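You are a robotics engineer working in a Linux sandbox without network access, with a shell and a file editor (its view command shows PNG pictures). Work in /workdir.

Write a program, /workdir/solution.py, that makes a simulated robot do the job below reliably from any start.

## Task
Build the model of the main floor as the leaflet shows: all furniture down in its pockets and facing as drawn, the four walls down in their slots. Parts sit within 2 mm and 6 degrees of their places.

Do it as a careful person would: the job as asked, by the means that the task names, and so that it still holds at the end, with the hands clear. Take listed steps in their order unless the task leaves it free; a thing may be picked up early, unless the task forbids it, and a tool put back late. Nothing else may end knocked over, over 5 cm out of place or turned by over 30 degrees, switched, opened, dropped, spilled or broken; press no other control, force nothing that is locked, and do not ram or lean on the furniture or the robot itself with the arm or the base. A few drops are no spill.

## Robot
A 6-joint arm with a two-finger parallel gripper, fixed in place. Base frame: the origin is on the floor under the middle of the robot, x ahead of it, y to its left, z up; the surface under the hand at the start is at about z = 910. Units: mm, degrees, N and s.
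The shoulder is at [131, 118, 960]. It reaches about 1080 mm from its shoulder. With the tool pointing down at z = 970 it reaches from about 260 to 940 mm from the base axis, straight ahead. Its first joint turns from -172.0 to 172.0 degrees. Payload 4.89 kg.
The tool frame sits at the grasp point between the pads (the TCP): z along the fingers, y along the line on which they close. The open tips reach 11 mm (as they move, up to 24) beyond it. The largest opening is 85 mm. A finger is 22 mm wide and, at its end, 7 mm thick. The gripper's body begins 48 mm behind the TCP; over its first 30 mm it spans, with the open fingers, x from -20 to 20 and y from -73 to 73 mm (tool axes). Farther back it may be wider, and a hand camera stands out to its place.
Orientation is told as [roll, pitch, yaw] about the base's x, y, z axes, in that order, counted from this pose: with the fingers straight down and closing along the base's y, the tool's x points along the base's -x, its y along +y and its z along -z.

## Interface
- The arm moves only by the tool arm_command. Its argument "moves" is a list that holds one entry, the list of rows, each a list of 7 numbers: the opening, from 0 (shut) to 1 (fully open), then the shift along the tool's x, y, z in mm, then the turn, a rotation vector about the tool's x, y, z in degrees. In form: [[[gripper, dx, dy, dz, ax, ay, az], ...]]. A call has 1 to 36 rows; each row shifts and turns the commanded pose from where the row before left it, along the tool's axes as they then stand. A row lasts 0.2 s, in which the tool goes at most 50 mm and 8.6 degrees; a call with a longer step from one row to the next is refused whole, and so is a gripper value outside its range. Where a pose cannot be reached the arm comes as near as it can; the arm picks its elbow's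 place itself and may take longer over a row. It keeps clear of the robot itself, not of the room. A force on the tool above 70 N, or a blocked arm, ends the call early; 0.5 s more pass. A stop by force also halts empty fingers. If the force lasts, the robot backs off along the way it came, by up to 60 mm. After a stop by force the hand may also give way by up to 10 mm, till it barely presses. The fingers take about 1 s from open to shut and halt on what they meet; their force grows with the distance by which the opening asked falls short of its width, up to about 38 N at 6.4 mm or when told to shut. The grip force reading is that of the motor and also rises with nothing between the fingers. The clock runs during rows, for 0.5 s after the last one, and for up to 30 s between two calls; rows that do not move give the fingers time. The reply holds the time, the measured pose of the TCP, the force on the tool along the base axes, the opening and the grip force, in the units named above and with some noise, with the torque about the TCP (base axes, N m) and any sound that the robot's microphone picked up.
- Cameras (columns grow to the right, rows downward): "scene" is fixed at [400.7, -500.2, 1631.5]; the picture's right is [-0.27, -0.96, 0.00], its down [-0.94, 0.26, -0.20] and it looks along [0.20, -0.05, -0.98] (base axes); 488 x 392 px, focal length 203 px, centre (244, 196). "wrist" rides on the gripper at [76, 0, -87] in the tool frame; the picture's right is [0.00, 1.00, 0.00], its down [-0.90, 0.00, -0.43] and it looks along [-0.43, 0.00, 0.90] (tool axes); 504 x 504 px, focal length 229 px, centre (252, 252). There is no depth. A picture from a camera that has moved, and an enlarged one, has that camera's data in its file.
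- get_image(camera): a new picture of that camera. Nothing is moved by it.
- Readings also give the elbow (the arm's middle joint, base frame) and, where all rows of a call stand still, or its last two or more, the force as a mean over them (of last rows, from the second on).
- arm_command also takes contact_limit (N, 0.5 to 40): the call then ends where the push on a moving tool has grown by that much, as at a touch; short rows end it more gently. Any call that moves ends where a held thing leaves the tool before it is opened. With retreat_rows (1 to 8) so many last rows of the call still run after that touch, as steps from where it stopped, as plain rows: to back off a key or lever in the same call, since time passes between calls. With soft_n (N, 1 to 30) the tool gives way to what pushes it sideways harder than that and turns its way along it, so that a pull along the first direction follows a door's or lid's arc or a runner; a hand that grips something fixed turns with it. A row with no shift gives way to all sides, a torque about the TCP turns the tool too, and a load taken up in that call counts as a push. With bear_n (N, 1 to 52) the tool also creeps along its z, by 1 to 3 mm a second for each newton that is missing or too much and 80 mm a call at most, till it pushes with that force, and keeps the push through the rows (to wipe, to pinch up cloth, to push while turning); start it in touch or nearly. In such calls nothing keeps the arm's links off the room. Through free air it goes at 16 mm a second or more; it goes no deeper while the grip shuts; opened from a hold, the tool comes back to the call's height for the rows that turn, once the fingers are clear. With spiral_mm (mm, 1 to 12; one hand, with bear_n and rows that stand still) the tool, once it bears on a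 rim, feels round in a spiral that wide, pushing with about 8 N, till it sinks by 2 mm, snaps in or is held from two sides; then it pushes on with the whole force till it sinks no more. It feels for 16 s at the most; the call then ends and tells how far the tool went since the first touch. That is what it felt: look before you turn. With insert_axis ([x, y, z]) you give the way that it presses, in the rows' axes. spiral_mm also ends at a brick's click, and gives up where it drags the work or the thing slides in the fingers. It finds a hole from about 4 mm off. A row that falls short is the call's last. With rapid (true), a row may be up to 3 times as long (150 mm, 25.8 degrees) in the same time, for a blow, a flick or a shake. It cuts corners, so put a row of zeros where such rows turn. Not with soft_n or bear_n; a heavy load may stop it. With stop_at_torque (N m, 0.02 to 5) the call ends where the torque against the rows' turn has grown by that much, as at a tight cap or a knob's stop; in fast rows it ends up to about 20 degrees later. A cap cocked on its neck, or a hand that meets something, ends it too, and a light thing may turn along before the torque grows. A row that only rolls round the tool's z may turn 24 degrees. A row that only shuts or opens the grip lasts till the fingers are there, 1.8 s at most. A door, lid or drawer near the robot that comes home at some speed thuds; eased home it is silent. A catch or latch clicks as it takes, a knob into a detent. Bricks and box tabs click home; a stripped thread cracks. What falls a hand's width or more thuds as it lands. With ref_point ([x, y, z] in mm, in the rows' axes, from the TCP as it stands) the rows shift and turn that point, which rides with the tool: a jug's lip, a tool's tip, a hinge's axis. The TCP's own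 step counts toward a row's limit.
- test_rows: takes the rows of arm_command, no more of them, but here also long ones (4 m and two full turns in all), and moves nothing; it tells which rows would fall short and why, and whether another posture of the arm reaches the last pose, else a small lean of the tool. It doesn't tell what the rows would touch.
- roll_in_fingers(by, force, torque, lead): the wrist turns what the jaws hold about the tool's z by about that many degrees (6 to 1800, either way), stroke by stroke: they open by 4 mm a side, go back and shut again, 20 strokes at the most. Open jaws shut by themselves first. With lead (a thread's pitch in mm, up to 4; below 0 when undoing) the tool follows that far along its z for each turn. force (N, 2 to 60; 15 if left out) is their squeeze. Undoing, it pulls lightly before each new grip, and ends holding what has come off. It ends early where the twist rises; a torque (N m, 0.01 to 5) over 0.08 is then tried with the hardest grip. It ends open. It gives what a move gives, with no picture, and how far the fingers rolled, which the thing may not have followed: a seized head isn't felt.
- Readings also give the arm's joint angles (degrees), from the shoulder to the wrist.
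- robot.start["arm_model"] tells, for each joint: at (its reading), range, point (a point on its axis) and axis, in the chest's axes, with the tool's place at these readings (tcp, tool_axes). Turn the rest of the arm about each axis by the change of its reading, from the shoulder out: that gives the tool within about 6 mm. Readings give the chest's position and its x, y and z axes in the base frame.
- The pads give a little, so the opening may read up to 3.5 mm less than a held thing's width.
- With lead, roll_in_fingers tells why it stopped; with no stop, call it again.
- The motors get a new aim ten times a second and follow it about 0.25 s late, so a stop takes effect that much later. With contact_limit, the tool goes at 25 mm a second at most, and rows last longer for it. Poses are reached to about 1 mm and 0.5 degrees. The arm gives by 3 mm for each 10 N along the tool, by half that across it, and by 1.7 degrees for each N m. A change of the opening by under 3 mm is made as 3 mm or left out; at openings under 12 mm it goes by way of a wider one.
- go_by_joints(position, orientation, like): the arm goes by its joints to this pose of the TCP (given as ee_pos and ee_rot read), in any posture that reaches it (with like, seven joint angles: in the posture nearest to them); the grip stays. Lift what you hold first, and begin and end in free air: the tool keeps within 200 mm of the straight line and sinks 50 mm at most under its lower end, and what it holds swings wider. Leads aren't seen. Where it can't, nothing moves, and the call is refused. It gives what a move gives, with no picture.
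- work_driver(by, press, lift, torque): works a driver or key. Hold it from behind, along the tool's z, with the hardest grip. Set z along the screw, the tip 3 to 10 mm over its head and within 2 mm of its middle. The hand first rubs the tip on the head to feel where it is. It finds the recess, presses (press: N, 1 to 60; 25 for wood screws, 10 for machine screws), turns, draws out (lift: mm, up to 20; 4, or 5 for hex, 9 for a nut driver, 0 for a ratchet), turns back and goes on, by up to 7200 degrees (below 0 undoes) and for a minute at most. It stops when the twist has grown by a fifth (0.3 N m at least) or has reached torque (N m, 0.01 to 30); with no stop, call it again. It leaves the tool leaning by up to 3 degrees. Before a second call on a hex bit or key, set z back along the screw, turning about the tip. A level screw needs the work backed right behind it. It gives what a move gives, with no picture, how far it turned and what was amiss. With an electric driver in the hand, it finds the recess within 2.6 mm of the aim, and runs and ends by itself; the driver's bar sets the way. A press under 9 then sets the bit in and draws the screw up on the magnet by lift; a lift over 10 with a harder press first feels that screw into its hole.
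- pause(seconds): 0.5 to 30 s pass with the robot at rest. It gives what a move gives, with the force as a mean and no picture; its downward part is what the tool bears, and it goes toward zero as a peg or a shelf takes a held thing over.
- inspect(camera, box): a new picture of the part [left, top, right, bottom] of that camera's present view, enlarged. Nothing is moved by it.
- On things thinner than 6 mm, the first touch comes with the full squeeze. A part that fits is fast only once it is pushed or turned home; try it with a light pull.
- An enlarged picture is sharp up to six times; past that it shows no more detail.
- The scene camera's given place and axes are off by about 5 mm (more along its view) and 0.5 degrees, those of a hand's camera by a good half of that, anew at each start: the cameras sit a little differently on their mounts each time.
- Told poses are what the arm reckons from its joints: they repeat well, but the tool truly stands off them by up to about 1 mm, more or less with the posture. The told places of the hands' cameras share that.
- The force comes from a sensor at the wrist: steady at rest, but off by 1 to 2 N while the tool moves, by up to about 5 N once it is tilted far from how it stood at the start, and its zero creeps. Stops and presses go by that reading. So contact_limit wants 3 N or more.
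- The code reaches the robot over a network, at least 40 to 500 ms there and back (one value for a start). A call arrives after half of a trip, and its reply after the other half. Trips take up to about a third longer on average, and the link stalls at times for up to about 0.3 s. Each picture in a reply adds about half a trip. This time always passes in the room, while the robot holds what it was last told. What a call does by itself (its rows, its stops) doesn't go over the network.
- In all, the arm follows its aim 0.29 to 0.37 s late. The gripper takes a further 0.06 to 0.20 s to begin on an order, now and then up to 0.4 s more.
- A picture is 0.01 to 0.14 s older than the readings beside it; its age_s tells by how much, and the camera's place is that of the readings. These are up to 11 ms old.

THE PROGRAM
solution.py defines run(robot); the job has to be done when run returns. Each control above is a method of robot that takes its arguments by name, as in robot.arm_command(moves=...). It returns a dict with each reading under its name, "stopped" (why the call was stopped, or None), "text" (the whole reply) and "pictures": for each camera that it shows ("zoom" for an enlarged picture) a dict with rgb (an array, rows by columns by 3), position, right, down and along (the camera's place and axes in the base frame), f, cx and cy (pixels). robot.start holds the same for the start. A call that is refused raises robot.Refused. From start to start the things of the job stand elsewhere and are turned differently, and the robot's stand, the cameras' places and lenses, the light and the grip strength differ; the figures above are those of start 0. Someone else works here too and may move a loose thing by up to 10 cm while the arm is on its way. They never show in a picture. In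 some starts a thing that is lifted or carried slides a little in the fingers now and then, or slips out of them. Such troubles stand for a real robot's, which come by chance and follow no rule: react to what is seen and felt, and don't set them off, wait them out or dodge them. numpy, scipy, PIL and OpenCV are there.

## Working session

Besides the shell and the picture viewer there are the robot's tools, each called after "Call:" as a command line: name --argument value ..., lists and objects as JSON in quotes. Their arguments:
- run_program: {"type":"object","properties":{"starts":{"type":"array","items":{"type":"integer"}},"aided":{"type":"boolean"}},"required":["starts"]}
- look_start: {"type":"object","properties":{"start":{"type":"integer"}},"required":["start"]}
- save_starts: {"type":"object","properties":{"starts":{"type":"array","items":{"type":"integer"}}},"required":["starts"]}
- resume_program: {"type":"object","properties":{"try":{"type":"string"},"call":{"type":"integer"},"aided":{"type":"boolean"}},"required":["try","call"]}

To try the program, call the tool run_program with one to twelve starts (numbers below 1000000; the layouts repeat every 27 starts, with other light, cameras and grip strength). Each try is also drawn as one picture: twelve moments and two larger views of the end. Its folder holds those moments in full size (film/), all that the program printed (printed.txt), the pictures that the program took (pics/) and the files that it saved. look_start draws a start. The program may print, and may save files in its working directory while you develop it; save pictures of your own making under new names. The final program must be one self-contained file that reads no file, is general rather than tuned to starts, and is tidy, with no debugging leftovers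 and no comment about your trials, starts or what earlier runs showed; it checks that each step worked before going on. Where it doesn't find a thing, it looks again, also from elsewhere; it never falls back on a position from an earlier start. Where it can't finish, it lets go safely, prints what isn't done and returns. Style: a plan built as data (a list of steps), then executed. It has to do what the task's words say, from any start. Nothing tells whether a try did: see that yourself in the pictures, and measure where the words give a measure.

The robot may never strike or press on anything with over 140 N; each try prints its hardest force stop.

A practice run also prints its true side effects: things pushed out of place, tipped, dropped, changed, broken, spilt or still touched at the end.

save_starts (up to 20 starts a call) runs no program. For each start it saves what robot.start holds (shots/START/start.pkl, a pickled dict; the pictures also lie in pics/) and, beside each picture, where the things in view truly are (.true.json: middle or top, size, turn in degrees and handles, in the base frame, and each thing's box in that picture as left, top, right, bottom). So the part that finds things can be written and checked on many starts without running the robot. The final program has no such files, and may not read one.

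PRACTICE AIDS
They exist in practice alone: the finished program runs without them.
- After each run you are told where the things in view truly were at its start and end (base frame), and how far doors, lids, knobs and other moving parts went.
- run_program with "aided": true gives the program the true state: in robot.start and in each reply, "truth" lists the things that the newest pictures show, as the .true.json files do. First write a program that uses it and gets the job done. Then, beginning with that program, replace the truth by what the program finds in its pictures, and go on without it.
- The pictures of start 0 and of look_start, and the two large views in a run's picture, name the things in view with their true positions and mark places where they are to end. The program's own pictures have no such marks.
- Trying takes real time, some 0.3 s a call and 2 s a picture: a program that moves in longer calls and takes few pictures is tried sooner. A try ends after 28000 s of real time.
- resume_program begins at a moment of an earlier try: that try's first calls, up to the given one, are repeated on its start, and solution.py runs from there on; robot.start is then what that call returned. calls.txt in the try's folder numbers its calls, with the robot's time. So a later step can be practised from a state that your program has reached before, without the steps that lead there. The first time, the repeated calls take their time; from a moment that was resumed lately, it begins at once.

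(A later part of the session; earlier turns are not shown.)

```bash
cd /workdir && cat src/90_build.py
```

```text
# ------------------------------------------------------------- the building

ROUNDS = 14     # looks at a step's part before the step is given up
SLIDING_OPENING = 44.0


class Mover(Surveyor):
    """Takes a part, watches how it lies in the fingers, and sets it down."""

    def site(self, thing, where, twist=0.0):
        """The site of a part in this pose: on the base, in a rest, on the table or, for a wall, leaning on things."""
        seat, balls = self.seat_of(thing.kind, where), carried(where[None], balls_of(thing.kind.shape))
        under = [seat] if seat else []
        if thing.kind.rest and not seat:
            under = [other for other in self.things if other is not thing and room_for(balls, [other.body])[0] < 12]
        rim = max((apply(other.pose, other.kind.shape.corners)[:, 2].max() for other in under), default=self.level)
        return Site(thing.kind, where, [self.table, *(other.body for other in under)], rim,
                    [self.scene_camera, *self.bodies(thing, *under)], twist)

    def spare_sites(self, thing, stances_wanted):
        """Where a part can be set down to be taken anew: a wall in an empty rest, furniture on a free spot."""
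        if thing.kind.rest:
            taken = [self.seat_of(other.kind, other.pose) for other in self.things if other is not thing]
            empty = sorted(set(self.rests()) - set(taken), key=lambda rest: norm(rest.centre - thing.centre))
            poses = (rest.pose @ turn(Z, angle) @ stance
                     for rest in empty for stance in stances_wanted for angle in (0, 180))
            return [self.site(thing, where) for where in poses
                    if not clashes(thing.kind.shape, where, self.bodies(thing), 1)]
        towards, distance = self.edge
        spots = np.array([about_axis(towards + aside, out, self.level)
                          for aside, out in lattice(range(-52, 53, 2), range(440, 761, 20))])
        free = np.minimum((spots - SHOULDER) @ heading(towards) - distance - 40,
                          room_for(np.c_[spots + 10 * Z, np.zeros(len(spots))][:, None], self.bodies(thing), 130.0))
        spot = spots[np.argmax(free - 0.04 * norm(spots - thing.centre, axis=1))]
        return [self.site(thing, flat_pose(*spot, yaw) @ stance)
                for stance in stances_wanted for yaw in range(0, 360, 40)]

    def reach_for(self, thing, berth):
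        """Brings the open fingers round a part, after a last look. Returns the correction that this look made."""
        hand, shape = self.hand, thing.kind.shape
        hand.asked, thing.measured = berth.opening, False
        self.go(berth.clear)
        view = hand.picture(thing.centre, 1.2 * shape.radius + 6)
        match = align([view], shape, thing.pose, (1.2, 1.2, 0.7, 0.3, 0.3, 1), self.near(thing.centre, thing),
                      step=shape.radius / 25)
        if match.count > 30 and (match.support < 0.4 or gap(match.pose, thing.pose)[0] > 4):
            raise Trouble("it is not where it was")
        change = match.pose @ inv(thing.pose) if match.count > 30 else pose()
        if hand.line(change @ berth.tool, step=5, contact_limit=6):
            self.back_out(thing, berth, "the fingers met something")
        return change

    def back_out(self, thing, berth, why):
        thing.refused += (berth.grasp,)
        self.hand.grip(berth.opening)
        self.hand.line(berth.clear)
        raise Trouble(why)

    def take(self, thing, berth):
        change, hand, width = self.reach_for(thing, berth), self.hand, berth.grasp.width
        widest = berth.opening - 4 if thing.kind.rest and berth.site.twist else width + min(5, width / 2)
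        if not max(width - 5, width / 2) < hand.grip(0) < widest:
            self.back_out(thing, berth, "the fingers did not close on it")
        missed = to_vector(inv(change @ berth.tool) @ hand.tool) * (1, 0, 1, 0, 1, 0)
        self.load, self.grasp = thing, Grasp(berth.grasp.tool @ to_pose(missed), width)
        thing.refused = ()
        self.carry(*(change @ tool for tool in berth.lift), step=8)

    def straighten(self, thing, berth, place):
        """Stands up a wall that leans in its slot, between fingers that are nearly shut."""
        self.reach_for(thing, berth)
        self.hand.grip(berth.grasp.width + 2.5)
        self.hand.line(place @ berth.grasp.tool, step=2, contact_limit=6)
        thing.pose = place
        self.let_go(thing, berth)

    def let_go(self, thing, berth):
        hand = self.hand
        hand.grip(berth.opening)
        if thing.kind.rest:     # a wall may tip as it is let go: the fingers, nearly shut, stand it upright
            hand.grip(berth.grasp.width + 2.5)
            hand.grip(berth.opening)
        hand.line(hand.tool @ inv(berth.tool) @ berth.clear, step=8)
        thing.view = hand.picture(thing.centre, max(1.25 * thing.kind.shape.radius, 50))

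    def look_at_load(self, levelled=False):
        """Measures how the part lies in the fingers, where it may have slid or swung, or has been levelled."""
        thing, hand = self.load, self.hand
        shape, others = thing.kind.shape, self.near(thing.centre, thing)
        pinch, across = hand.tool @ self.grasp.pinch, hand.tool[:3, 1]
        pinch[:3, 0] = unit(np.cross(across, Z))
        pinch[:3, 2] = np.cross(pinch[:3, 0], across)

        def doubt(match):
            slide = abs(to_vector(inv(pinch) @ match.pose @ inv(thing.pose) @ pinch))
            return slide @ (1, 0, 0.3, 0, 2, 0)

        def best_fit(views, guess, reach, spread, tries, step, chance):
            slides = [pinch @ to_pose(slide) @ inv(pinch) for slide in HALTON[:tries] * reach]
            first, *more = (align(views, shape, slide @ guess, spread, others, pinch, step, rounds=3)
                            for slide in (pose(), *slides))
            return max([first, *more], key=lambda match: match.evidence(chance) - doubt(match) + 8 * (match is first))

        if thing.kind.rest:
            if not by_the_top(self.grasp.tool):
                return
            corner, middle = near_end(shape, self.grasp.tool)[1], self.grasp.tool[:3, 3] * X + shape.hi[0] * Z
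            views = [hand.picture(apply(thing.pose, (corner + middle + 24 * unit(corner - middle)) / 2), 58)]
            if levelled:
                spread = (2.5, 0.4, 0.5, 0.15, 0.4, 0.3)
                guess = best_fit(views, thing.pose, (16, 0, 0, 0, 0, 0), spread, 12, 1.0, 0.5).pose
                views.append(hand.picture(apply(guess, corner), 10))
                best = best_fit(views, guess, (2, 0, 0, 0, 0, 0), (0.7, 0.1, 0.3, 0.05, 0.2, 0.1), 4, 0.5, 0.5)
            else:
                best = best_fit(views, thing.pose, (11, 0, 9, 0, 9, 0), (2.5, 0.4, 2, 0.15, 2, 0.3), 30, 1.0, 0.5)
        else:
            views, step = [hand.picture(thing.centre, 1.1 * shape.radius + 6)], shape.radius / 35
            tight = (0.03, 0.2, 1, 0.2, 0.6, 0.3)
            best = align(views, shape, thing.pose, tight, others, pinch, step)
            if best.support < 0.65 or doubt(best) > 3:
                sunk = best_fit(views, thing.pose, (0, 0, 12, 0, 0, 0), tight, 10, step, 0.35)
                slid = best_fit(views, best.pose, (8, 0, 16, 0, 8, 0), (3, 0.2, 3, 0.2, 3, 0.5), 40, step, 0.35)
                best = max(sunk, slid if doubt(slid) > 3 else sunk, key=lambda match: match.evidence() - doubt(match))
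        if best.support > 0.45 and best.count > 50:
            thing.pose, self.grasp = best.pose, Grasp(inv(best.pose) @ hand.tool, self.grasp.width)

    def bring(self, sites):
        """Carries the load to above one of the sites, as it truly lies in the fingers. Returns that berth."""
        for _ in range(3):
            planned = self.grasp
            berth = cheapest(site.berth(planned) for site in sites)
            if berth is None:
                break
            self.go(berth.lift[-1])
            self.look_at_load()
            if max(gap(planned.tool, self.grasp.tool)) < 4:
                return berth
        raise Trouble("it cannot be set down there as it lies in the fingers")

    def put(self, sites):
        """Sets the load down on one of the sites, and draws the hand back."""
        berth, thing = self.bring(sites), self.load
        where, depth = berth.site.where, berth.site.depth(berth.site.where)
        seat = self.seat_of(thing.kind, where)
        if seat is self.base:
            self.insert(inv(seat.pose) @ where, depth)
        elif seat:
            self.stand_in(seat, inv(seat.pose) @ where, depth)
        else:
            self.carry(shift(z=9) @ where @ self.grasp.tool, step=5, contact_limit=6)
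            self.carry(shift(z=-6) @ where @ self.grasp.tool, step=2, contact_limit=4)
        self.load = None
        self.let_go(thing, berth)

    def insert(self, place, depth):
        """Lines the load up with its place on the base, and lowers it in."""
        thing, hand, shape = self.load, self.hand, self.load.kind.shape

        def look_at_base():
            at = apply(self.base.pose, place[:3, 3])
            view = hand.picture(at, 90 + 0.4 * shape.radius)
            view.screens.append((Shape(*shape.grown(1)), thing.pose))
            if not self.track_base([view], at, thing):
                self.carry(shift(z=20) @ hand.tool)
                self.survey_base()
                raise Trouble("the base was not where it had been")

        look_at_base()
        for _ in range(3):
            above = self.base.pose @ place @ shift(z=depth)
            if thing.kind.rest:
                self.level_on_rim(above)
            else:
                self.carry(shift(z=4) @ above @ self.grasp.tool, step=5, contact_limit=6)
            self.look_at_load(levelled=True)
            look_at_base()
            if (self.slot_in if thing.kind.rest else self.tap_in)(self.base.pose @ place, depth):
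                return
            self.carry(shift(z=5) @ hand.tool, step=3)
        raise Trouble("it did not go in")

    def level_on_rim(self, above):
        """Presses a wall on the base's rim beside its slot: that levels it in the fingers, and tells its height."""
        outward = np.sign(above[:3, 1] @ (above[:3, 3] - self.base.centre))
        beside = above @ shift(y=7 * outward) @ self.grasp.tool
        self.carry(shift(z=14) @ beside, step=5, contact_limit=6)
        self.carry(shift(z=-16) @ beside, step=3, contact_limit=15)
        self.grasp = Grasp(shift(z=(self.hand.tool - beside)[2, 3]) @ self.grasp.tool, self.grasp.width)
        self.carry(shift(z=8) @ self.hand.tool, step=4)

    def tap_in(self, place, depth):
        """Lowers the load into its hole; where it meets the rim, a little aside. Returns whether it is down."""
        hand, home = self.hand, place @ self.grasp.tool
        across = bearing(home[:, 1])

        def height():
            return (hand.tool - home)[2, 3]

        for x, y in ((0, 0), (0.7, 0), (-0.7, 0), (0, 0.6), (0, -0.6), (0, 0)):
            aside = shift(*(x * heading(across - 90) + y * heading(across))) @ home
            self.carry(shift(z=depth + 2 - height()) @ hand.tool, shift(z=depth + 2) @ aside, shift(z=-3) @ aside,
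                       step=1.2, contact_limit=5)
            if height() < depth - 1.2:
                self.carry(shift(z=-4 - height()) @ hand.tool, step=1.2, contact_limit=10)
            if height() < depth / 2:
                return True
        hand.feel_in()
        self.check_load()
        return height() < depth - 1.5

    def slot_in(self, place, depth):
        """Puts one corner of a wall into its slot, slides it to the slot's end, and lowers the other corner.

        Returns whether it is down.
        """
        shape = self.load.kind.shape
        half = shape.hi[0, 0]
        space = Space(self.bodies(self.load, self.base), self.grasp.width, (shape, inv(self.grasp.tool)))

        def tipped(end, short, sunk, rise, sway=0.0):
            corner = place @ shift(end * (half - short), sway, depth - sunk)
            return corner @ turn(Y, end * np.degrees(rise / 2 / half)) @ shift(-end * half) @ self.grasp.tool

        end = max((-1, 1), key=lambda end: space.room_along(tipped(end, 3, -3, 9), tipped(end, -2.5, 6, 9)))
        self.carry(tipped(end, 3, -3, 9), step=3)
        self.hand.follow([tipped(end, 3, sunk, 9, 2.4 * np.sin(i * np.pi / 6))
                          for i, sunk in enumerate(np.linspace(-2, 4, 25))])
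        self.carry(tipped(end, 3, 6, 9), tipped(end, -2.5, 6, 9), tipped(end, -2.5, 6, 0), step=1.2, contact_limit=8)
        self.carry(tipped(end, -2.5, 8, 0), tipped(end, 0, depth - 1, 0), tipped(end, 0, depth + 4, 0), step=1.2,
                   contact_limit=6)
        return (self.hand.tool - place @ self.grasp.tool)[2, 3] < depth - 4

    def stand_in(self, rest, stance, depth):
        """Stands a wall in a rest. It first touches the rest's top, which tells where its lower edge is."""
        hand, view = self.hand, self.hand.picture(rest.centre, rest.kind.shape.radius + 30)
        view.screens.append((Shape(*self.load.kind.shape.grown(1)), self.load.pose))
        self.track_rests([view], [rest])
        tipped = rest.pose @ turn(Y, 3) @ stance
        beside = shift(*(12 * rest.pose[:3, 1])) @ tipped @ self.grasp.tool
        self.carry(shift(z=depth + 22) @ beside, step=5, contact_limit=6)
        self.carry(shift(z=-10) @ beside, step=2, contact_limit=4)
        if not self.tap_in(shift(z=(hand.tool - beside)[2, 3] - depth) @ tipped, depth):
            raise Trouble("it did not go into a rest")

    def slide(self, thing):
        """Slides a wall that lies too flat to be grasped, under the finger tips. Returns whether there was a way."""
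        hand, normal = self.hand, thing.pose[:3, 1] * np.sign(thing.pose[2, 1])
        if not thing.kind.rest or normal[2] < 0.92:
            return False
        flat = turn_about(thing.centre, unit(np.cross(normal, Z)), np.degrees(np.arccos(min(normal[2], 1))))
        flat = shift(z=self.level + 3 - thing.centre[2]) @ flat @ thing.pose
        downhill = normal * normal[2] - Z
        spot = thing.centre + 3 * normal + 35 * downhill / (norm(downhill) + 0.04)
        for yaw in bearing(normal) + np.array([0, 180, 90, 270]):
            tool = flat_pose(*spot, yaw) @ DOWN @ shift(z=-tip_reach(SLIDING_OPENING))
            moves = self.sliding_way(thing, flat, tool)
            if moves is not None:
                hand.asked, thing.measured = SLIDING_OPENING, False
                self.go(shift(z=25) @ tool)
                hand.line(shift(z=-8) @ tool, step=4, contact_limit=4)
                hand.line(*(shift(*move) @ hand.tool for move in moves[1:]), step=8, bear_n=7)
                thing.pose = shift(*(hand.tool - tool)[:2, 3]) @ flat
                hand.line(shift(z=40) @ hand.tool)
                return True
        return False

    def sliding_way(self, thing, flat, tool):
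        """Shifts that take a wall off what it lies on or, if that is the table, till it juts out over the near edge."""
        (towards, distance), (lo, hi) = self.edge, plate(thing.kind).bounds
        inward, along = heading(towards), heading(towards + 90)
        far = (thing.centre - SHOULDER) @ inward - distance - 26
        if far < 10:
            return None
        rows = int(far / 20) + 1
        size, first = (rows + 9, 81), (rows, 40)
        moves = (lattice(*map(np.arange, size)) - first) @ [inward * far / rows, 20 * along]
        spans = (np.linspace(lo[i], hi[i], int((hi - lo)[i] / 16)) for i in (0, 2))
        points = apply(flat, lattice(next(spans), [0], next(spans))) + moves[:, None]
        balls = np.c_[points.reshape(-1, 3), np.zeros(points.size // 3)][:, None]
        clear = room_for(balls, self.bodies(thing), 10.0).reshape(*size, -1)
        joints = joints_for(np.array([shift(*move) @ tool for move in moves]))
        space = Space([self.scene_camera, *self.bodies(thing)], SLIDING_OPENING)
        room = np.hstack([space.room(part)[0] for part in np.array_split(joints, size[0])]).reshape(size)
        free, near = clear.min(2) > -1.5, norm(moves, axis=1).reshape(size) < 130
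        toll = np.where((room > 4) & (free | near), 1 + (10 - clear).sum(2) / 5 + np.maximum(20 - room, 0) / 4, np.inf)
        goal = clear.min(2) > 6
        if free[first]:
            aside = (thing.centre + moves).reshape(*size, 3) @ along
            goal &= (abs(aside - SHOULDER @ along) > 400) & (abs(aside - self.base.centre @ along) < 520)
            goal[1:] = False
        way = cheapest_way(toll, first, goal & np.isfinite(toll))
        return None if way is None else moves.reshape(*size, 3)[tuple(way.T)]

    def empty_hand(self):
        """After trouble: looks for a part that has slipped out, or sets down one that is still held."""
        for _ in range(4):
            with contextlib.suppress(Trouble):
                if thing := self.load:
                    self.carry(shift(z=8) @ self.hand.tool)
                    self.look_at_load()
                    self.put(self.spare_sites(thing, stances(thing.kind)[:1 if thing.pose[2, 2] > 0.7 else None]))
        if self.load:
            raise Trouble(f"the {self.load.kind.name} cannot be set down")
        if thing := self.fallen:
            self.fallen = None
            self.hand.grip(40)
            self.lose(thing, fallen=True)


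class Builder(Mover):
    """Carries out the steps. Each round looks at a part and then, unless it sits in its place, moves it."""

    def __init__(self, robot):
        super().__init__(robot)
        self.changed = self.shaken = False      # whether a part was moved, or there was trouble, since the review

    def places(self, step):
        return [self.base.pose @ step.place @ turn(Z, angle) for angle in step.kind.same]

    def place_near(self, thing, step):
        return min(self.places(step), key=lambda place: gap(place, thing.pose)[1])

    def sits(self, thing, step, lean=1.5):
        """Whether all corners of a part's foot are down in their place, and its middle leans by less than so far."""
        shape = step.kind.shape
        foot = np.vstack([lattice(*zip(lo[:2], hi[:2]), [0]) for lo, hi in zip(shape.lo[:step.kind.feet], shape.hi)])
        if step.kind is DINING:     # its turn hardly shows, but must be right once its middle is down
            foot = np.zeros((1, 3))
        offsets = (abs(apply(thing.pose, foot) - apply(place, foot)) for place in self.places(step))
        return (thing.kind is step.kind and norm(thing.pose[:2, 2]) * shape.centre[2] < lean
                and any((offset < (4.5, 4.5, 0.55 * step.depth)).all() for offset in offsets))

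    def open_steps(self):
        return [step for step in PLAN if all(thing.step is not step for thing in self.things)]

    def build(self):
        """Takes the steps in their order. One that is held up is tried again after each later one."""
        self.survey()
        rounds, held_up, number = collections.Counter(), [], PLAN[0].number
        while True:
            step = next((step for step in self.open_steps() if step not in held_up and rounds[step] < ROUNDS), None)
            if self.changed and (step is None or step.number != number or self.shaken):
                self.review()
            elif step is None:
                return
            else:
                number = step.number
                held_up = [] if self.carry_out(step, rounds) else [*held_up, step]

    def carry_out(self, step, rounds):
        """Returns whether the step's part was seen to sit in its place."""
        passed_over = []
        while rounds[step] < ROUNDS:
            try:
                thing = self.part_for(step, passed_over, rounds)
                if thing is None:
                    return False
                if not thing.measured:
                    rounds[step] += 1
                    self.examine(thing)
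                elif self.sits(thing, step):
                    thing.step, thing.pose = step, self.place_near(thing, step)
                    return True
                elif not self.move(thing, step):
                    passed_over.append(thing)
            except Trouble as trouble:
                print(f"{step.kind.name}: {trouble}")
                self.shaken = True
                self.empty_hand()
        return False

    def move(self, thing, step):
        """Takes a part to the step's place, or a stage on the way there. Returns whether it could be got at."""
        if thing.kind is not step.kind:
            return False
        transfer = self.plan(thing, step)
        if transfer is None:
            return self.slide(thing)
        source, target = transfer
        self.changed = True
        if thing.kind.rest and self.sits(thing, step, lean=8):
            self.straighten(thing, source, self.place_near(thing, step))
        else:
            self.take(thing, source)
            self.put([target.site])
        return True

    def part_for(self, step, passed_over, rounds):
        """The likeliest loose part for a step, after another search if one is missing; None if there is none."""
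        def loose():
            return [thing for thing in self.things
                    if thing.kind in family(step.kind) and not thing.step and thing not in passed_over]

        while not loose() and family(step.kind)[0] in self.missing() and rounds[step] < ROUNDS:
            self.sweep(rounds[step], fallen=True)
            self.mistaken = []
            rounds[step] += 4
        place = self.places(step)[0][:3, 3]
        return min(loose(), key=lambda thing: (thing.kind is not step.kind, norm(thing.centre - place)), default=None)

    def plan(self, thing, step):
        """Berths for the move to the step's place or, failing that, to where a better grasp can be had; or None."""
        kind, upright = thing.kind, thing.pose[2, 2] > 0.7
        if kind.rest:
            twists = (0,) if abs(thing.pose[2, 1]) < 0.5 else (0, 15, 25, 35, 42, 50, 58)
        else:
            twists = (0,) if self.over_base(thing.centre) else (0, 15, -15, 30, -30, 42, -42)
        sources = [self.site(thing, thing.pose, twist) for twist in twists]
        goals = [self.site(thing, place) for place in self.places(step)]
        grasps = [grasp for grasp in grasps_of(kind) if grasp not in thing.refused]
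        precise = [grasp for grasp in grasps if not kind.rest or by_the_top(grasp.tool)]
        if not any(goal.berth(grasp) for grasp in precise for goal in goals):
            return None
        standing, *others = stances(kind)
        stages = [[standing]] + [[stance for stance in others if can_be_righted(kind, stance) == wanted]
                                 for wanted in (() if upright else (True, False))]
        options = [(precise, sources, goals, 30) if kind.rest else (precise, sources[:1], goals, 8)]
        options += [(grasps, sources, self.spare_sites(thing, stage), 60) for stage in stages]
        return next(filter(None, itertools.starmap(best_transfer, options)), None)

    def review(self):
        """Looks the model over, and opens the steps of parts that no longer seem to sit."""
        self.changed = self.shaken = False
        views = self.survey_base()
        for thing in [thing for thing in self.things if thing.step]:
            shape, others = thing.kind.shape, self.near(thing.centre, thing)
            leans = [thing.pose @ turn(X, angle) for angle in ((0, 4, -4) if thing.kind.rest else (0,))]
            match = max((align(views, shape, where, (1, 1, 1, 0.7, 0.5, 1), others, where, shape.radius / 20)
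                         for where in leans), key=Match.evidence)
            if match.count > 30 and (match.support < 0.45 or not self.sits(Thing(thing.kind, match.pose), thing.step)):
                thing.step, thing.measured = None, False

    def leave(self):
        """Lowers and lets go what is still held, and lifts the hand clear."""
        hand = self.hand
        if self.load:
            hand.line(shift(z=self.level - self.load.centre[2]) @ hand.tool, contact_limit=4)
            hand.grip(self.grasp.width + 10)
        hand.line(shift(z=max(self.level + WALL_HEIGHT + 60 - hand.tool[2, 3], 0)) @ hand.tool, contact_limit=10)


def run(robot):
    builder = Builder(robot)
    try:
        builder.build()
    except Trouble as trouble:
        print(f"Stopped: {trouble}")
    builder.leave()
    for step in builder.open_steps():
        print(f"Not done: the {step.kind.name} of step {step.number} is not in its place.")
```

```bash
cd /workdir && cat src/30_models.py src/40_match.py
```

```text
# ------------------------------------------------- the kit and its leaflet

# Colours are ratios to the table top's red, green and blue, for sides and for tops.
METAL, METAL_TOP = (0.66, 0.66, 0.67), (1.00, 1.02, 1.04)
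WOOD, WOOD_TOP = (0.52, 0.46, 0.38), (0.72, 0.64, 0.54)
WALNUT, WALNUT_TOP = (0.36, 0.32, 0.29), (0.66, 0.56, 0.50)
FLOOR, FLOOR_TOP = (0.50, 0.45, 0.38), (0.90, 0.82, 0.69)
CREAM, CREAM_TOP = (0.88, 0.87, 0.84), (1.14, 1.12, 1.07)
STONE, STONE_TOP = (0.62, 0.63, 0.64), (0.87, 0.88, 0.89)
CLOTH, CLOTH_TOP = (0.36, 0.36, 0.35), (0.48, 0.49, 0.49)
GLASS, GLASS_TOP = (0.75, 0.89, 0.97), (0.97, 1.14, 1.23)
PLASTER, PLASTER_TOP = (0.95, 0.93, 0.89), (1.24, 1.22, 1.18)
FELT, SLOT, BLACK = (0.35, 0.35, 0.36), (0.20, 0.17, 0.16), (0.33, 0.34, 0.34)
RUG, AMBER, WHITE = (1.02, 1.02, 1.01), (1.13, 0.94, 0.64), (1.08, 1.09, 1.09)

TABLE_HEIGHT, WALL_HEIGHT, LEAFLET_HEIGHT = 910.0, 128.0, 270.0
INK = 0.002         # thickness given to prints
PLAY = 0.35         # between a part and each side of its pocket
BASE_TOP, POCKET_DEPTH, SLOT_DEPTH = 20.0, 6.0, 12.0


@dataclass(eq=False)
class Kind:
    """A kind of thing. Its front faces its own -y."""
    name: str
    shape: Shape
    grips: tuple = ()       # (x, y, z, the axis on which the fingers close, width)
    same: tuple = (0,)      # turns after which it looks just the same
    alike: tuple = (180,)   # turns after which it looks nearly the same
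    hubs: tuple = (0,)      # about which y
    feet: int = 1           # how many of its first pieces go into the base
    rest: "Kind" = None     # the stand in which it comes
    stance: np.ndarray = field(default_factory=pose)    # how it stands over the table


def plinth(length, depth, side=WOOD, top=WOOD_TOP):
    return box(-length / 2, length / 2, -depth / 2, depth / 2, 0, 6, side, top)


def front_print(x0, x1, z0, z1, y, colour, layer=1):
    return box(x0, x1, y - layer * INK, y, z0, z1, colour)


def window(x0, x1, z0, z1):
    return [front_print(x0, x1, z0, z1, y, GLASS) for y in (-3.3, 3.3)]


def wall(name, length, *prints, same=(0,), alike=(180,)):
    half, foot = length / 2, 0.35 * length
    rest = Kind("wall rest", Shape(box(-foot, foot, -27, 27, 0, 6, WOOD, WOOD_TOP),
                                   box(-foot, foot, -27, -3.4, 6, 20, WOOD, WOOD_TOP),
                                   box(-foot, foot, 3.4, 27, 6, 20, WOOD, WOOD_TOP)))
    shape = Shape(box(-half, half, -3, 3, 0, 122, PLASTER, PLASTER_TOP), *prints)
    grips = [(x, 0, 105, Y, 6) for x in (0, -20, 20, -40, 40)]
    grips += [(side * x, 0, z, Y, 6) for x, z in ((half - 17, 105), (half - 17, 61), (half - 17, 17), (15, 17))
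              for side in (-1, 1)]
    return Kind(name, shape, grips, same, alike, rest=rest, stance=shift(z=6))


SINK = Kind("sink counter", Shape(
    plinth(102, 24), box(-51, 51, -12, 12, 6, 40, CREAM), box(-51, 51, -12, 12, 40, 42.1, STONE, STONE_TOP),
    box(-16, 8, -8, 6, 42.1, 42.5, METAL, METAL_TOP), post(-4, 9, 1, 42, 51, METAL)),
    [(x, 0, z, Y, 24) for z in (30, 12) for x in (0, -18, 18, -36, 36)]
    + [(x, y, 21, Z, 42) for x in (-38, -26, 26, 38) for y in (-3, 3)])
RANGE = Kind("range", Shape(
    plinth(64, 24), box(-32, -12, -12, 12, 6, 40, CREAM), box(18, 32, -12, 12, 6, 40, CREAM),
    box(-32, -12, -12, 12, 40, 42.1, STONE, STONE_TOP), box(18, 32, -12, 12, 40, 42.1, STONE, STONE_TOP),
    box(-12, 18, -12, 12, 6, 42, METAL, METAL_TOP), box(-11, 17, -11, 9, 42, 42.3, BLACK),
    box(-12, 18, 9, 12, 42, 51, METAL, METAL_TOP), front_print(-8, 14, 18, 32.5, -12.2, BLACK)),
    [(x, 0, 30, Y, 24) for x in (3, -15, 18)] + [(0, 0, 30, X, 64), (0, 0, 12, X, 64)]
    + [(x, 0, 12, Y, 24) for x in (0, -18, 18)])
FRIDGE = Kind("fridge", Shape(
    plinth(34, 30), box(-17, 17, -13.5, 15, 6, 75, METAL, METAL_TOP, 1),
    front_print(-12.5, -5.5, 42, 56, -13.7, BLACK), front_print(-2.5, -1.7, 8, 73, -13.7, BLACK),
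    post(-4.2, -14.4, 0.7, 30, 64.5, METAL), post(-0.2, -14.4, 0.7, 30, 64.5, METAL)),
    [(0, 0.7, 58, X, 34), (0, 0.7, 66, X, 34), (0, 0, 58, Y, 30), (0, 0, 16, X, 34), (0, 0, 16, Y, 30)],
    alike=(90, 180, 270))
ISLAND = Kind("island", Shape(
    plinth(72, 46), box(-34, 34, -4, 22, 6, 40, CREAM), box(-36, 36, -13, 23, 39.9, 42.2, STONE, STONE_TOP),
    *[post(x, -16, r, z0, z1, BLACK) for x in (-20, 0, 20) for r, z0, z1 in ((5.3, 6, 30), (6, 30, 32))]),
    [(0, 5, 32, X, 72), *[(x, 5, 43, Y, 36) for x in (0, -20, 20)], *[(x, 0, 4, Y, 46) for x in (0, -24, 24)],
     (0, 12, 8, X, 72), (0, -14, 4, X, 72), (-24, 10, 21, Z, 42), (24, 10, 21, Z, 42)], hubs=(0, 5))
DINING = Kind("dining table", Shape(
    plinth(24, 24), post(0, 0, 24, 27.8, 36.1, WALNUT, WALNUT_TOP), post(0, 0, 8.9, 6, 6.1, BLACK),
    post(0, 0, 4.5, 6, 28, BLACK)),
    [(0, 0, 30, heading(a), 48) for a in range(0, 180, 15)] + [(0, 0, 0, X, 24), (0, 0, 0, Y, 24)],
    (0, 90, 180, 270), range(10, 90, 10))
CHAIR = Kind("chair", Shape(
    plinth(20, 20), box(-10, 10, -10, 10, 17, 25.5, CREAM, CREAM_TOP, 1),
    box(-10, 10, 5.5, 10, 25, 42, CREAM, CREAM_TOP, 1),
    *[box(x - 1.4, x + 1.4, y - 1.4, y + 1.4, 6, 17, BLACK) for x in (-8, 8) for y in (-8, 8)]),
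    [(0, 0, z, axis, 20) for z in (23, 4) for axis in (X, Y)], alike=(90, 180, 270))
LAMP = Kind("lamp table", Shape(
    plinth(18, 18), box(-9, 9, -9, 9, 6, 24, METAL, STONE_TOP, 0.4), post(0, 0, 3, 24, 37, METAL),
    post(0, 0, 7, 37, 47, AMBER)),
    [(0, 0, z, axis, 18) for z in (22, 6) for axis in (X, Y)], (0, 90, 180, 270), (22, 45, 67))
COFFEE = Kind("coffee table", Shape(
    plinth(36, 22, METAL, METAL), box(-18, 18, -11, 11, 19.6, 22, METAL, GLASS_TOP),
    box(-18, 18, -11, 11, 11, 13, METAL),
    *[box(x - 1.5, x + 1.5, y - 1.5, y + 1.5, 6, 20, METAL) for x in (-16.5, 16.5) for y in (-9.5, 9.5)]),
    [(x, 0, z, Y, 22) for x, z in ((0, 20), (0, 3), (-12, 11), (12, 11))]
    + [(0, y, z, X, 36) for y, z in ((0, 20), (0, 3), (-7, 11), (7, 11))], (0, 180), ())
SOFA = Kind("sofa", Shape(
    box(-61, 61, 10, 46, 0, 6, WOOD, WOOD_TOP), box(27, 61, -46, 46, 0, 6, WOOD, WOOD_TOP),
    *[box(*span, CLOTH, CLOTH_TOP, 1) for span in (
        (-61, 61, 10, 46, 6, 24.5), (27, 61, -46, 10, 6, 24.5), (-61, 61, 38, 46, 24.5, 37),
        (53, 61, -46, 38, 24.5, 37), (-61, -55, 10, 38, 24.5, 33.5), (27, 53, -46, -40, 24.5, 33.5))],
    *[box(x - 7, x + 7, 33, 38, 24.5, 38, CREAM, CREAM_TOP, 1.5) for x in (-46, -30, 43)]),
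    [(8, 28, 21, Y, 36), (-8, 28, 21, Y, 36), (44, -8, 21, X, 34), (-24, 28, 21, Y, 36), (44, -24, 21, X, 34),
     (-44, 28, 21, Y, 36), (44, -36, 21, X, 34), (22, 42, 36, Y, 8), (-10, 42, 36, Y, 8), (57, 18, 36, X, 8),
     (57, -26, 36, X, 8), (-58, 19, 35, X, 6), (38, -43, 35, Y, 6), (8, 28, 10, Y, 36), (-40, 28, 10, Y, 36),
     (44, -20, 10, X, 34), (38, -24, 12, Z, 24.5), (38, -6, 12, Z, 24.5), (-36, 20, 12, Z, 24.5), (54, 39, 18.5, Z, 37)],
    alike=(), feet=2)
WIDE_WALL = wall("wide window wall", 132, *window(-32, 32, 62, 102), same=(0, 180), alike=())
THREE_WALL = wall("three window wall", 132, *window(-51, -29, 81, 101), *window(-11, 11, 81, 101),
                  *window(29, 51, 81, 101), same=(0, 180), alike=())
CUPBOARD_WALL = wall("cupboard wall", 136, box(-67, 28, -3.8, -3, 68, 106, WHITE),
                     box(32, 66, -3.8, -3, 86, 110, WHITE), front_print(-18, 12, 68, 84, -3.9, BLACK))
MIRROR_WALL = wall("mirror wall", 258, front_print(29, 103, 56, 83, -3.2, METAL),
                   front_print(32, 101, 58, 80, -3.2, GLASS, 2))


@dataclass(eq=False)
class Step:
    """One part of the leaflet's steps, and its place in the base's own frame."""
    number: int
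    kind: Kind
    x: float
    y: float
    yaw: float

    @property
    def depth(self):
        return SLOT_DEPTH if self.kind.rest else POCKET_DEPTH

    @property
    def place(self):
        return flat_pose(self.x, self.y, BASE_TOP - self.depth, self.yaw)

    def holes(self):
        shape, colours = self.kind.shape, (SLOT, SLOT) if self.kind.rest else (FLOOR, FELT)
        for lo, hi in zip(shape.lo[:self.kind.feet], shape.hi):
            (x0, y0, z), (x1, y1, _) = np.sort(apply(self.place, [lo, hi]), axis=0)
            yield hole(x0 - PLAY, x1 + PLAY, y0 - PLAY, y1 + PLAY, z + 0.2, BASE_TOP + 3 * INK, *colours)


PLAN = [
    Step(2, FRIDGE, -87, 54, 0),
    Step(2, RANGE, -140, 57, 0),
    Step(2, SINK, -188, 18, 90),
    Step(2, ISLAND, -100, -29, 0),
    Step(3, DINING, 8, 1, 0),
    Step(3, CHAIR, 8, 41, 0),
    Step(3, CHAIR, -32, 1, 90),
    Step(3, CHAIR, 48, 1, -90),
    Step(3, CHAIR, 8, -39, 180),
    Step(4, LAMP, 62, 55, 0),
    Step(4, SOFA, 139, 23, 0),
    Step(4, COFFEE, 118, -1, 0),
    Step(5, MIRROR_WALL, 71, 75, 0),
    Step(5, CUPBOARD_WALL, -132, 75, 0),
    Step(5, WIDE_WALL, -206, 3, 90),
    Step(5, THREE_WALL, 206, 3, -90),
]

BASE = Kind("base", Shape(
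    box(-218, 218, -87, 87, 0, BASE_TOP, WALNUT, WALNUT_TOP),
    box(-201, 201, -65, 71.5, BASE_TOP, BASE_TOP + INK, FLOOR_TOP),
    box(68, 190, -41, 29, BASE_TOP, BASE_TOP + 2 * INK, RUG),
    *[h for step in PLAN for h in step.holes()]))
LEAFLET = Kind("leaflet", Shape(box(-210, 210, 0, 3, 0, 297, WHITE)), alike=(), stance=shift(z=7) @ turn(X, -30))
LEAFLET_DRAWINGS = (    # left, right, bottom, top and darkness
    (-195, 78, 275, 295, 0.4), (-85, 185, 142, 185, 0.3), (-190, -107, 175, 205, 0.7), (-72, -18, 170, 218, 0.6),
    (135, 185, 185, 213, 0.7), (58, 187, 121, 136, 0.4), (-192, -105, 35, 82, 0.45), (-85, 42, 42, 100, 0.65),
    (62, 200, 35, 91, 0.7))


@functools.cache
def plate(kind):
    """A wall without its prints."""
    return Shape(kind.shape.pieces[0])


def doubles(kind, tumbled):
    """The turns after which a kind could be taken for itself."""
    if kind.rest and tumbled:
        return [turn(Z, facing) @ turn_about(plate(kind).centre, Y, angle)
                for facing in (0, *kind.alike) for angle in range(0, 360, 180 if kind is MIRROR_WALL else 90)]
    return [pose(), *(turn_about(hub * Y, Z, angle) for angle in kind.alike for hub in kind.hubs)]


def family(kind):
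    """The kinds that can be told from this one only by their prints."""
    short_walls = (WIDE_WALL, THREE_WALL, CUPBOARD_WALL)
    return short_walls if kind in short_walls else (kind,)

# ------------------------------------------------- matching models to pictures

TO_HUE = np.array([[1 / 3, 1, 0], [1 / 3, -1, 1], [1 / 3, 0, -1]], np.float32)
TABLE_SPREAD = np.array([0.25, 0.035, 0.035])
HALTON = (np.arange(1, 2001)[:, None] * np.sqrt([2, 3, 5, 7, 11, 13])) % 1 * 2 - 1


class View:
    """A picture, the pose of its camera, and the bodies, such as the fingers, that screen parts of it off."""

    def __init__(self, picture, camera, screens=()):
        self.camera, self.screens = camera, list(screens)
        self.f, self.middle = picture["f"], np.array([picture["cx"], picture["cy"]])
        self.rgb = picture["rgb"]
        self.size = np.array(self.rgb.shape[1::-1])
        smooth = cv2.GaussianBlur(self.rgb.astype(np.float32), (0, 0), 0.7)
        self.tone = np.log(smooth + 12)
        self.slopes = [cv2.Sobel(smooth, -1, *d, scale=1 / 8) for d in ((1, 0), (0, 1))]
        relative = np.hypot(*self.slopes) / (smooth + 12)
        self.grain = max(2.5 * np.percentile(norm(relative, axis=2), 35), 0.012)

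    @property
    def eye(self):
        return self.camera[:3, 3]

    @property
    def pixels(self):
        return lattice(np.arange(self.size[1]), np.arange(self.size[0]))[:, ::-1] + 0.5

    def enlarge(self, image):
        return cv2.resize(image.astype(np.float32), tuple(self.size), interpolation=cv2.INTER_LINEAR)

    def coarse(self):
        """On a coarse grid: the tone, where no screen is, and where the rays meet the table's level."""
        size = self.size // 8
        pixels = (lattice(np.arange(size[1]), np.arange(size[0]))[:, ::-1] + 0.5) * self.size / size
        rays = self.rays(pixels)
        spots = self.eye + rays * ((TABLE_HEIGHT - self.eye[2]) / np.minimum(rays[:, 2], -1e-3))[:, None]
        free = ndimage.minimum_filter((self.cast(self.screens, pixels)[1] < 0).reshape(size[::-1]), 3)
        return cv2.resize(self.tone, tuple(size), interpolation=cv2.INTER_AREA), free, spots.reshape(*size[::-1], 3)

    def hue(self):
        """Lightness, redness and yellowness of each pixel, against the bare table around it."""
        tone, free, spots = self.coarse
        tone = tone @ TO_HUE
        out = norm(spots[..., :2] - SHOULDER[:2], axis=2)
        plain = np.exp(-(np.hypot(*np.gradient(tone[..., 0])) / 0.04) ** 2)
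        likely = (free * plain * np.where((out > 320) & (out < 1050), 1, 0.02) + 1e-6)[..., None]
        some = tone.reshape(-1, 3)[::7]
        votes = np.exp(-(((some[:, None] - some) / TABLE_SPREAD) ** 2).sum(2)) @ likely.ravel()[::7]
        table = some[np.argmax(votes * np.exp(some[:, 0] - 4 * some[:, 2]))]
        for width in (14, 7):
            weight = likely * np.exp(-(((tone - table) / TABLE_SPREAD) ** 2).sum(2, keepdims=True))
            total, share = (ndimage.gaussian_filter(a, (width, width, 0)) for a in (weight * tone, weight))
            table = (total + 0.02 * table) / (share + 0.02)
        return self.tone @ TO_HUE - self.enlarge(table)

    def project(self, points):
        local = (points - self.eye) @ self.camera[:3, :3]
        depth = np.maximum(local[..., 2], 1.0)
        return self.middle + self.f * local[..., :2] / depth[..., None], depth

    def rays(self, pixels):
        return np.c_[(pixels - self.middle) / self.f, np.ones(len(pixels))] @ self.camera[:3, :3].T

    def holds(self, pixels, margin=2):
        return ((pixels > margin) & (pixels < self.size - margin)).all(-1)

    def read(self, image, pixels):
        """Values of an image at these places, which may lie between its pixels."""
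        flat = (pixels - 0.5).astype(np.float32).reshape(-1, pixels.shape[-2], 2)
        values = cv2.remap(image, flat, None, cv2.INTER_LINEAR, borderMode=cv2.BORDER_REPLICATE)
        return values.reshape(pixels.shape[:-1] + image.shape[2:])

    def cast(self, bodies, pixels):
        """For each pixel: depth, number of the body (-1: none), its face and its colour."""
        rays = self.rays(pixels)
        depth, body = np.full(len(rays), np.inf), np.full(len(rays), -1)
        face, colour = np.zeros(len(rays), int), np.ones((len(rays), 3))
        ways = unit(rays)
        for i, (shape, where) in enumerate(bodies):
            centre = apply(where, shape.centre) - self.eye
            near = np.flatnonzero(centre @ centre - (ways @ centre) ** 2 < shape.radius ** 2)
            if len(near):
                rotation = where[:3, :3]
                d, f = shape.cast((self.eye - where[:3, 3]) @ rotation, rays[near] @ rotation)
                first = d < depth[near]
                at = near[first]
                depth[at], body[at], face[at] = d[first], i, f[first]
                colour[at] = shape.colours[(abs(rotation[2, f[first] % 3]) > 0.7).astype(int), f[first] // 3]
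        return depth, body, face, colour


class Outline:
    """The points at which a shape's edges should show in a view, and what the picture has there."""

    def __init__(self, view, shape, where, others=(), step=1.5):
        self.view = view
        points, ways, pieces = shape.edges(step, apply(inv(where), view.eye))
        points, ways = apply(where, points), ways @ where[:3, :3].T
        pixels, depth = view.project(points)
        along = view.project(points + 0.1 * ways)[0] - pixels
        length = 10 * norm(along, axis=1) * depth / view.f      # falls to 0 for an edge seen end-on
        keep = view.holds(pixels, 3) & (length > 0.02)
        points, ways, pieces, pixels, depth, along, length = (
            a[keep] for a in (points, ways, pieces, pixels, depth, along, length))
        across = unit(along) @ [[0, 1], [-1, 0]]
        bodies = [(shape, where), *others, *view.screens]
        probes = pixels + np.array([-0.1, 0.1, -2.0, 2.0])[:, None, None] * across
        hit, body, face, colour = (a.reshape(4, len(points), *a.shape[1:])
                                   for a in view.cast(bodies, probes.reshape(-1, 2)))
        hit = np.minimum(hit, 1e4)
        label = body * 3 + face % 3 + 1000 * colour.sum(2)
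        shows = (hit[:2].min(0) > depth - 0.5) & (abs(hit[:2] - depth).min(0) < 2.5)
        jump = abs(hit[0] - hit[1]) > 2.5
        is_edge = jump | (label[0] != label[1])
        free = (body[:2] == 0).any(0) & (body < len(bodies) - len(view.screens)).all(0)
        keep = shows & is_edge & free
        outward = np.where(hit[0] < hit[1], 1.0, -1.0)
        plane = unit(np.cross(ways, points - view.eye))
        plane *= np.sign((plane @ view.camera[:3, :2] * across).sum(1))[:, None]
        rounding = shape.bevel[pieces] * (abs(plane @ where[:3, :3]).sum(1) - 1) * jump
        self.points = (points - plane * (outward * rounding)[:, None])[keep]
        self.pixels, self.depth = view.project(self.points)
        self.across, self.ways = across[keep], ways[keep]
        self.pieces = pieces[keep]
        step_in_tone = np.log(colour[1] / colour[0]).mean(1)[keep]
        self.sign = np.sign(step_in_tone) * (abs(step_in_tone) > 0.5)
        lone = (label[0] == label[2]) & (label[1] == label[3])
        sharp = jump | (shape.bevel[pieces] == 0)
        self.weight = (np.where(lone, 1.0, 0.15) * np.where(sharp, 1.0, 0.2) * np.minimum(length / 0.25, 1))[keep]

    def jacobian(self, frame):
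        """Pixels by which each point moves across its edge for mm and degrees in a frame."""
        view = self.view
        slant = (self.across * (self.pixels - view.middle)).sum(1) / view.f
        push = np.c_[self.across, -slant] @ view.camera[:3, :3].T @ frame[:3, :3]
        push *= (view.f / self.depth)[:, None]
        return np.c_[push, np.radians(np.cross(apply(inv(frame), self.points), push))]

    def profiles(self, offsets):
        """Slope of the picture across the edge at these offsets, and how clear it is (0 to 1)."""
        view, n = self.view, self.across[:, None]
        at = self.pixels[:, None] + offsets[:, None] * n
        gx, gy = (view.read(s, at) for s in view.slopes)
        normal, sideways = gx * n[..., :1] + gy * n[..., 1:], gy * n[..., :1] - gx * n[..., 1:]
        slope = np.sqrt(np.maximum((normal ** 2).sum(2) - 3 * (sideways ** 2).sum(2), 0))
        strongest = ndimage.maximum_filter1d(slope, 1 + 2 * int(2.6 / (offsets[1] - offsets[0])))
        slope *= (normal.sum(2) * self.sign[:, None] >= 0) & view.holds(at, 1)
        contrast = (slope / np.exp(view.read(view.tone, at).mean(2))) ** 2
        no_halo = np.clip(2.5 * slope / (strongest + 1e-6) - 0.4, 0, 1)
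        return slope, no_halo * contrast / (contrast + view.grain ** 2)

    def peaks(self, reach):
        """Offset of the nearest clear edge in the picture, and how clear it is."""
        offsets = np.arange(-reach - 2.5, reach + 2.6, 0.5)
        slope, clear, offsets = (a[..., 4:-4] for a in (*self.profiles(offsets), offsets))
        left, top, right = slope[:, :-2], slope[:, 1:-1], slope[:, 2:]
        worth = ((top >= left) & (top > right)) * clear[:, 1:-1]
        best = (worth * top ** 0.3 / (1 + (offsets[1:-1] / reach) ** 2)).argmax(1)
        left, top, right, worth = (a[np.arange(len(best)), best] for a in (left, top, right, worth))
        fine = 0.25 * (right - left) / np.maximum(2 * top - left - right, 1e-6)
        return offsets[best + 1] + np.clip(fine, -0.25, 0.25), worth


@dataclass
class Match:
    """A pose found in pictures: the share of its edges that show, and its information matrix."""
    pose: np.ndarray
    support: float = 0.0
    count: float = 0.0
    information: np.ndarray = field(default_factory=lambda: np.zeros((6, 6)))

    def evidence(self, chance=0.35):
        """Edges that show count for the pose, and edges that should show but do not count against it."""
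        return self.count * (self.support - chance)


def align(views, shape, where, spread, others=(), frame=None, step=1.5, rounds=4, search=True):
    """Fits a pose to the views. It may stray by about spread (mm, degrees) along a frame's axes."""
    frame = pose(position=apply(where, shape.centre)) if frame is None else frame
    spread = np.asarray(spread, float)
    change = np.zeros(6)

    def moved():
        return frame @ to_pose(change * spread) @ inv(frame) @ where

    def outlines():
        found = [Outline(v, shape, moved(), others, step) for v in views]
        found = [o for o in found if len(o.points)]
        return found, [o.jacobian(frame) * spread for o in found]

    for width in ((1.5, 0.4) if search else ()):
        found, jacobians = outlines()
        change += best_change(found, jacobians, width) if found else 0
    match = Match(where)
    for i in range(rounds):
        found, jacobians = outlines()
        if not found:
            return match
        offset, clear = np.hstack([o.peaks(3.0 if i < rounds / 2 else 2.0) for o in found])
        weight, jacobian = np.hstack([o.weight for o in found]), np.vstack(jacobians)
        more = np.zeros(6)
        for tolerance in (1.5, 1.0, 0.7, 0.6):
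            misfit = offset - jacobian @ more
            trust = weight * clear / (1 + (misfit / tolerance) ** 2) ** 2
            information = jacobian.T @ (jacobian * trust[:, None])
            more = np.linalg.solve(information + np.eye(6), jacobian.T @ (trust * offset) - change)
        change += more
        support = weight @ (clear * np.exp(-(misfit / 1.3) ** 2)) / weight.sum()
        scale = np.maximum(spread, 1e-9)
        match = Match(moved(), support, weight.sum(), information / np.outer(scale, scale))
        if i and abs(jacobian @ more).max() < 0.3:
            break
    return match


def support_apart(views, shape, where, others):
    """The support for a pose when each view may be a little off, as the arm's told poses are."""
    matches = [align([view], shape, where, (0.5, 0.5, 0.5, 0.3, 0.3, 0.3), others, where, shape.radius / 25)
               for view in views]
    return np.average([match.support for match in matches], weights=[match.count + 1 for match in matches])


def best_change(outlines, jacobians, width):
    """Among changes of up to width spreads, the one that lays most edges on edges of the picture."""
    tables = []
    for outline, jacobian in zip(outlines, jacobians):
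        reach = int(min(1.3 * width * norm(jacobian, axis=1).max(), 60)) + 3
        clear = outline.profiles(np.arange(-reach, reach + 1.0))[1]
        clear -= 0.6 * ndimage.uniform_filter1d(clear, 11, axis=1)
        tables.append((clear * outline.weight[:, None], reach, jacobian.astype(np.float32)))
    best = np.zeros(6)
    for zoom, count in ((1.0, 1200), (0.3, 300), (0.1, 200)):
        tries = np.vstack([best, best + zoom * width * HALTON[:count]]).astype(np.float32)
        total = 0
        for clear, reach, jacobian in tables:
            soft = ndimage.gaussian_filter1d(clear, max(0.7, 0.08 * zoom * reach), axis=1)
            at = np.clip(jacobian @ tries.T + (reach + 0.5), 0, 2 * reach).astype(int)
            total = total + np.take_along_axis(soft, at, 1).sum(0)
        best = tries[np.argmax(total)].astype(float)
    return best
```

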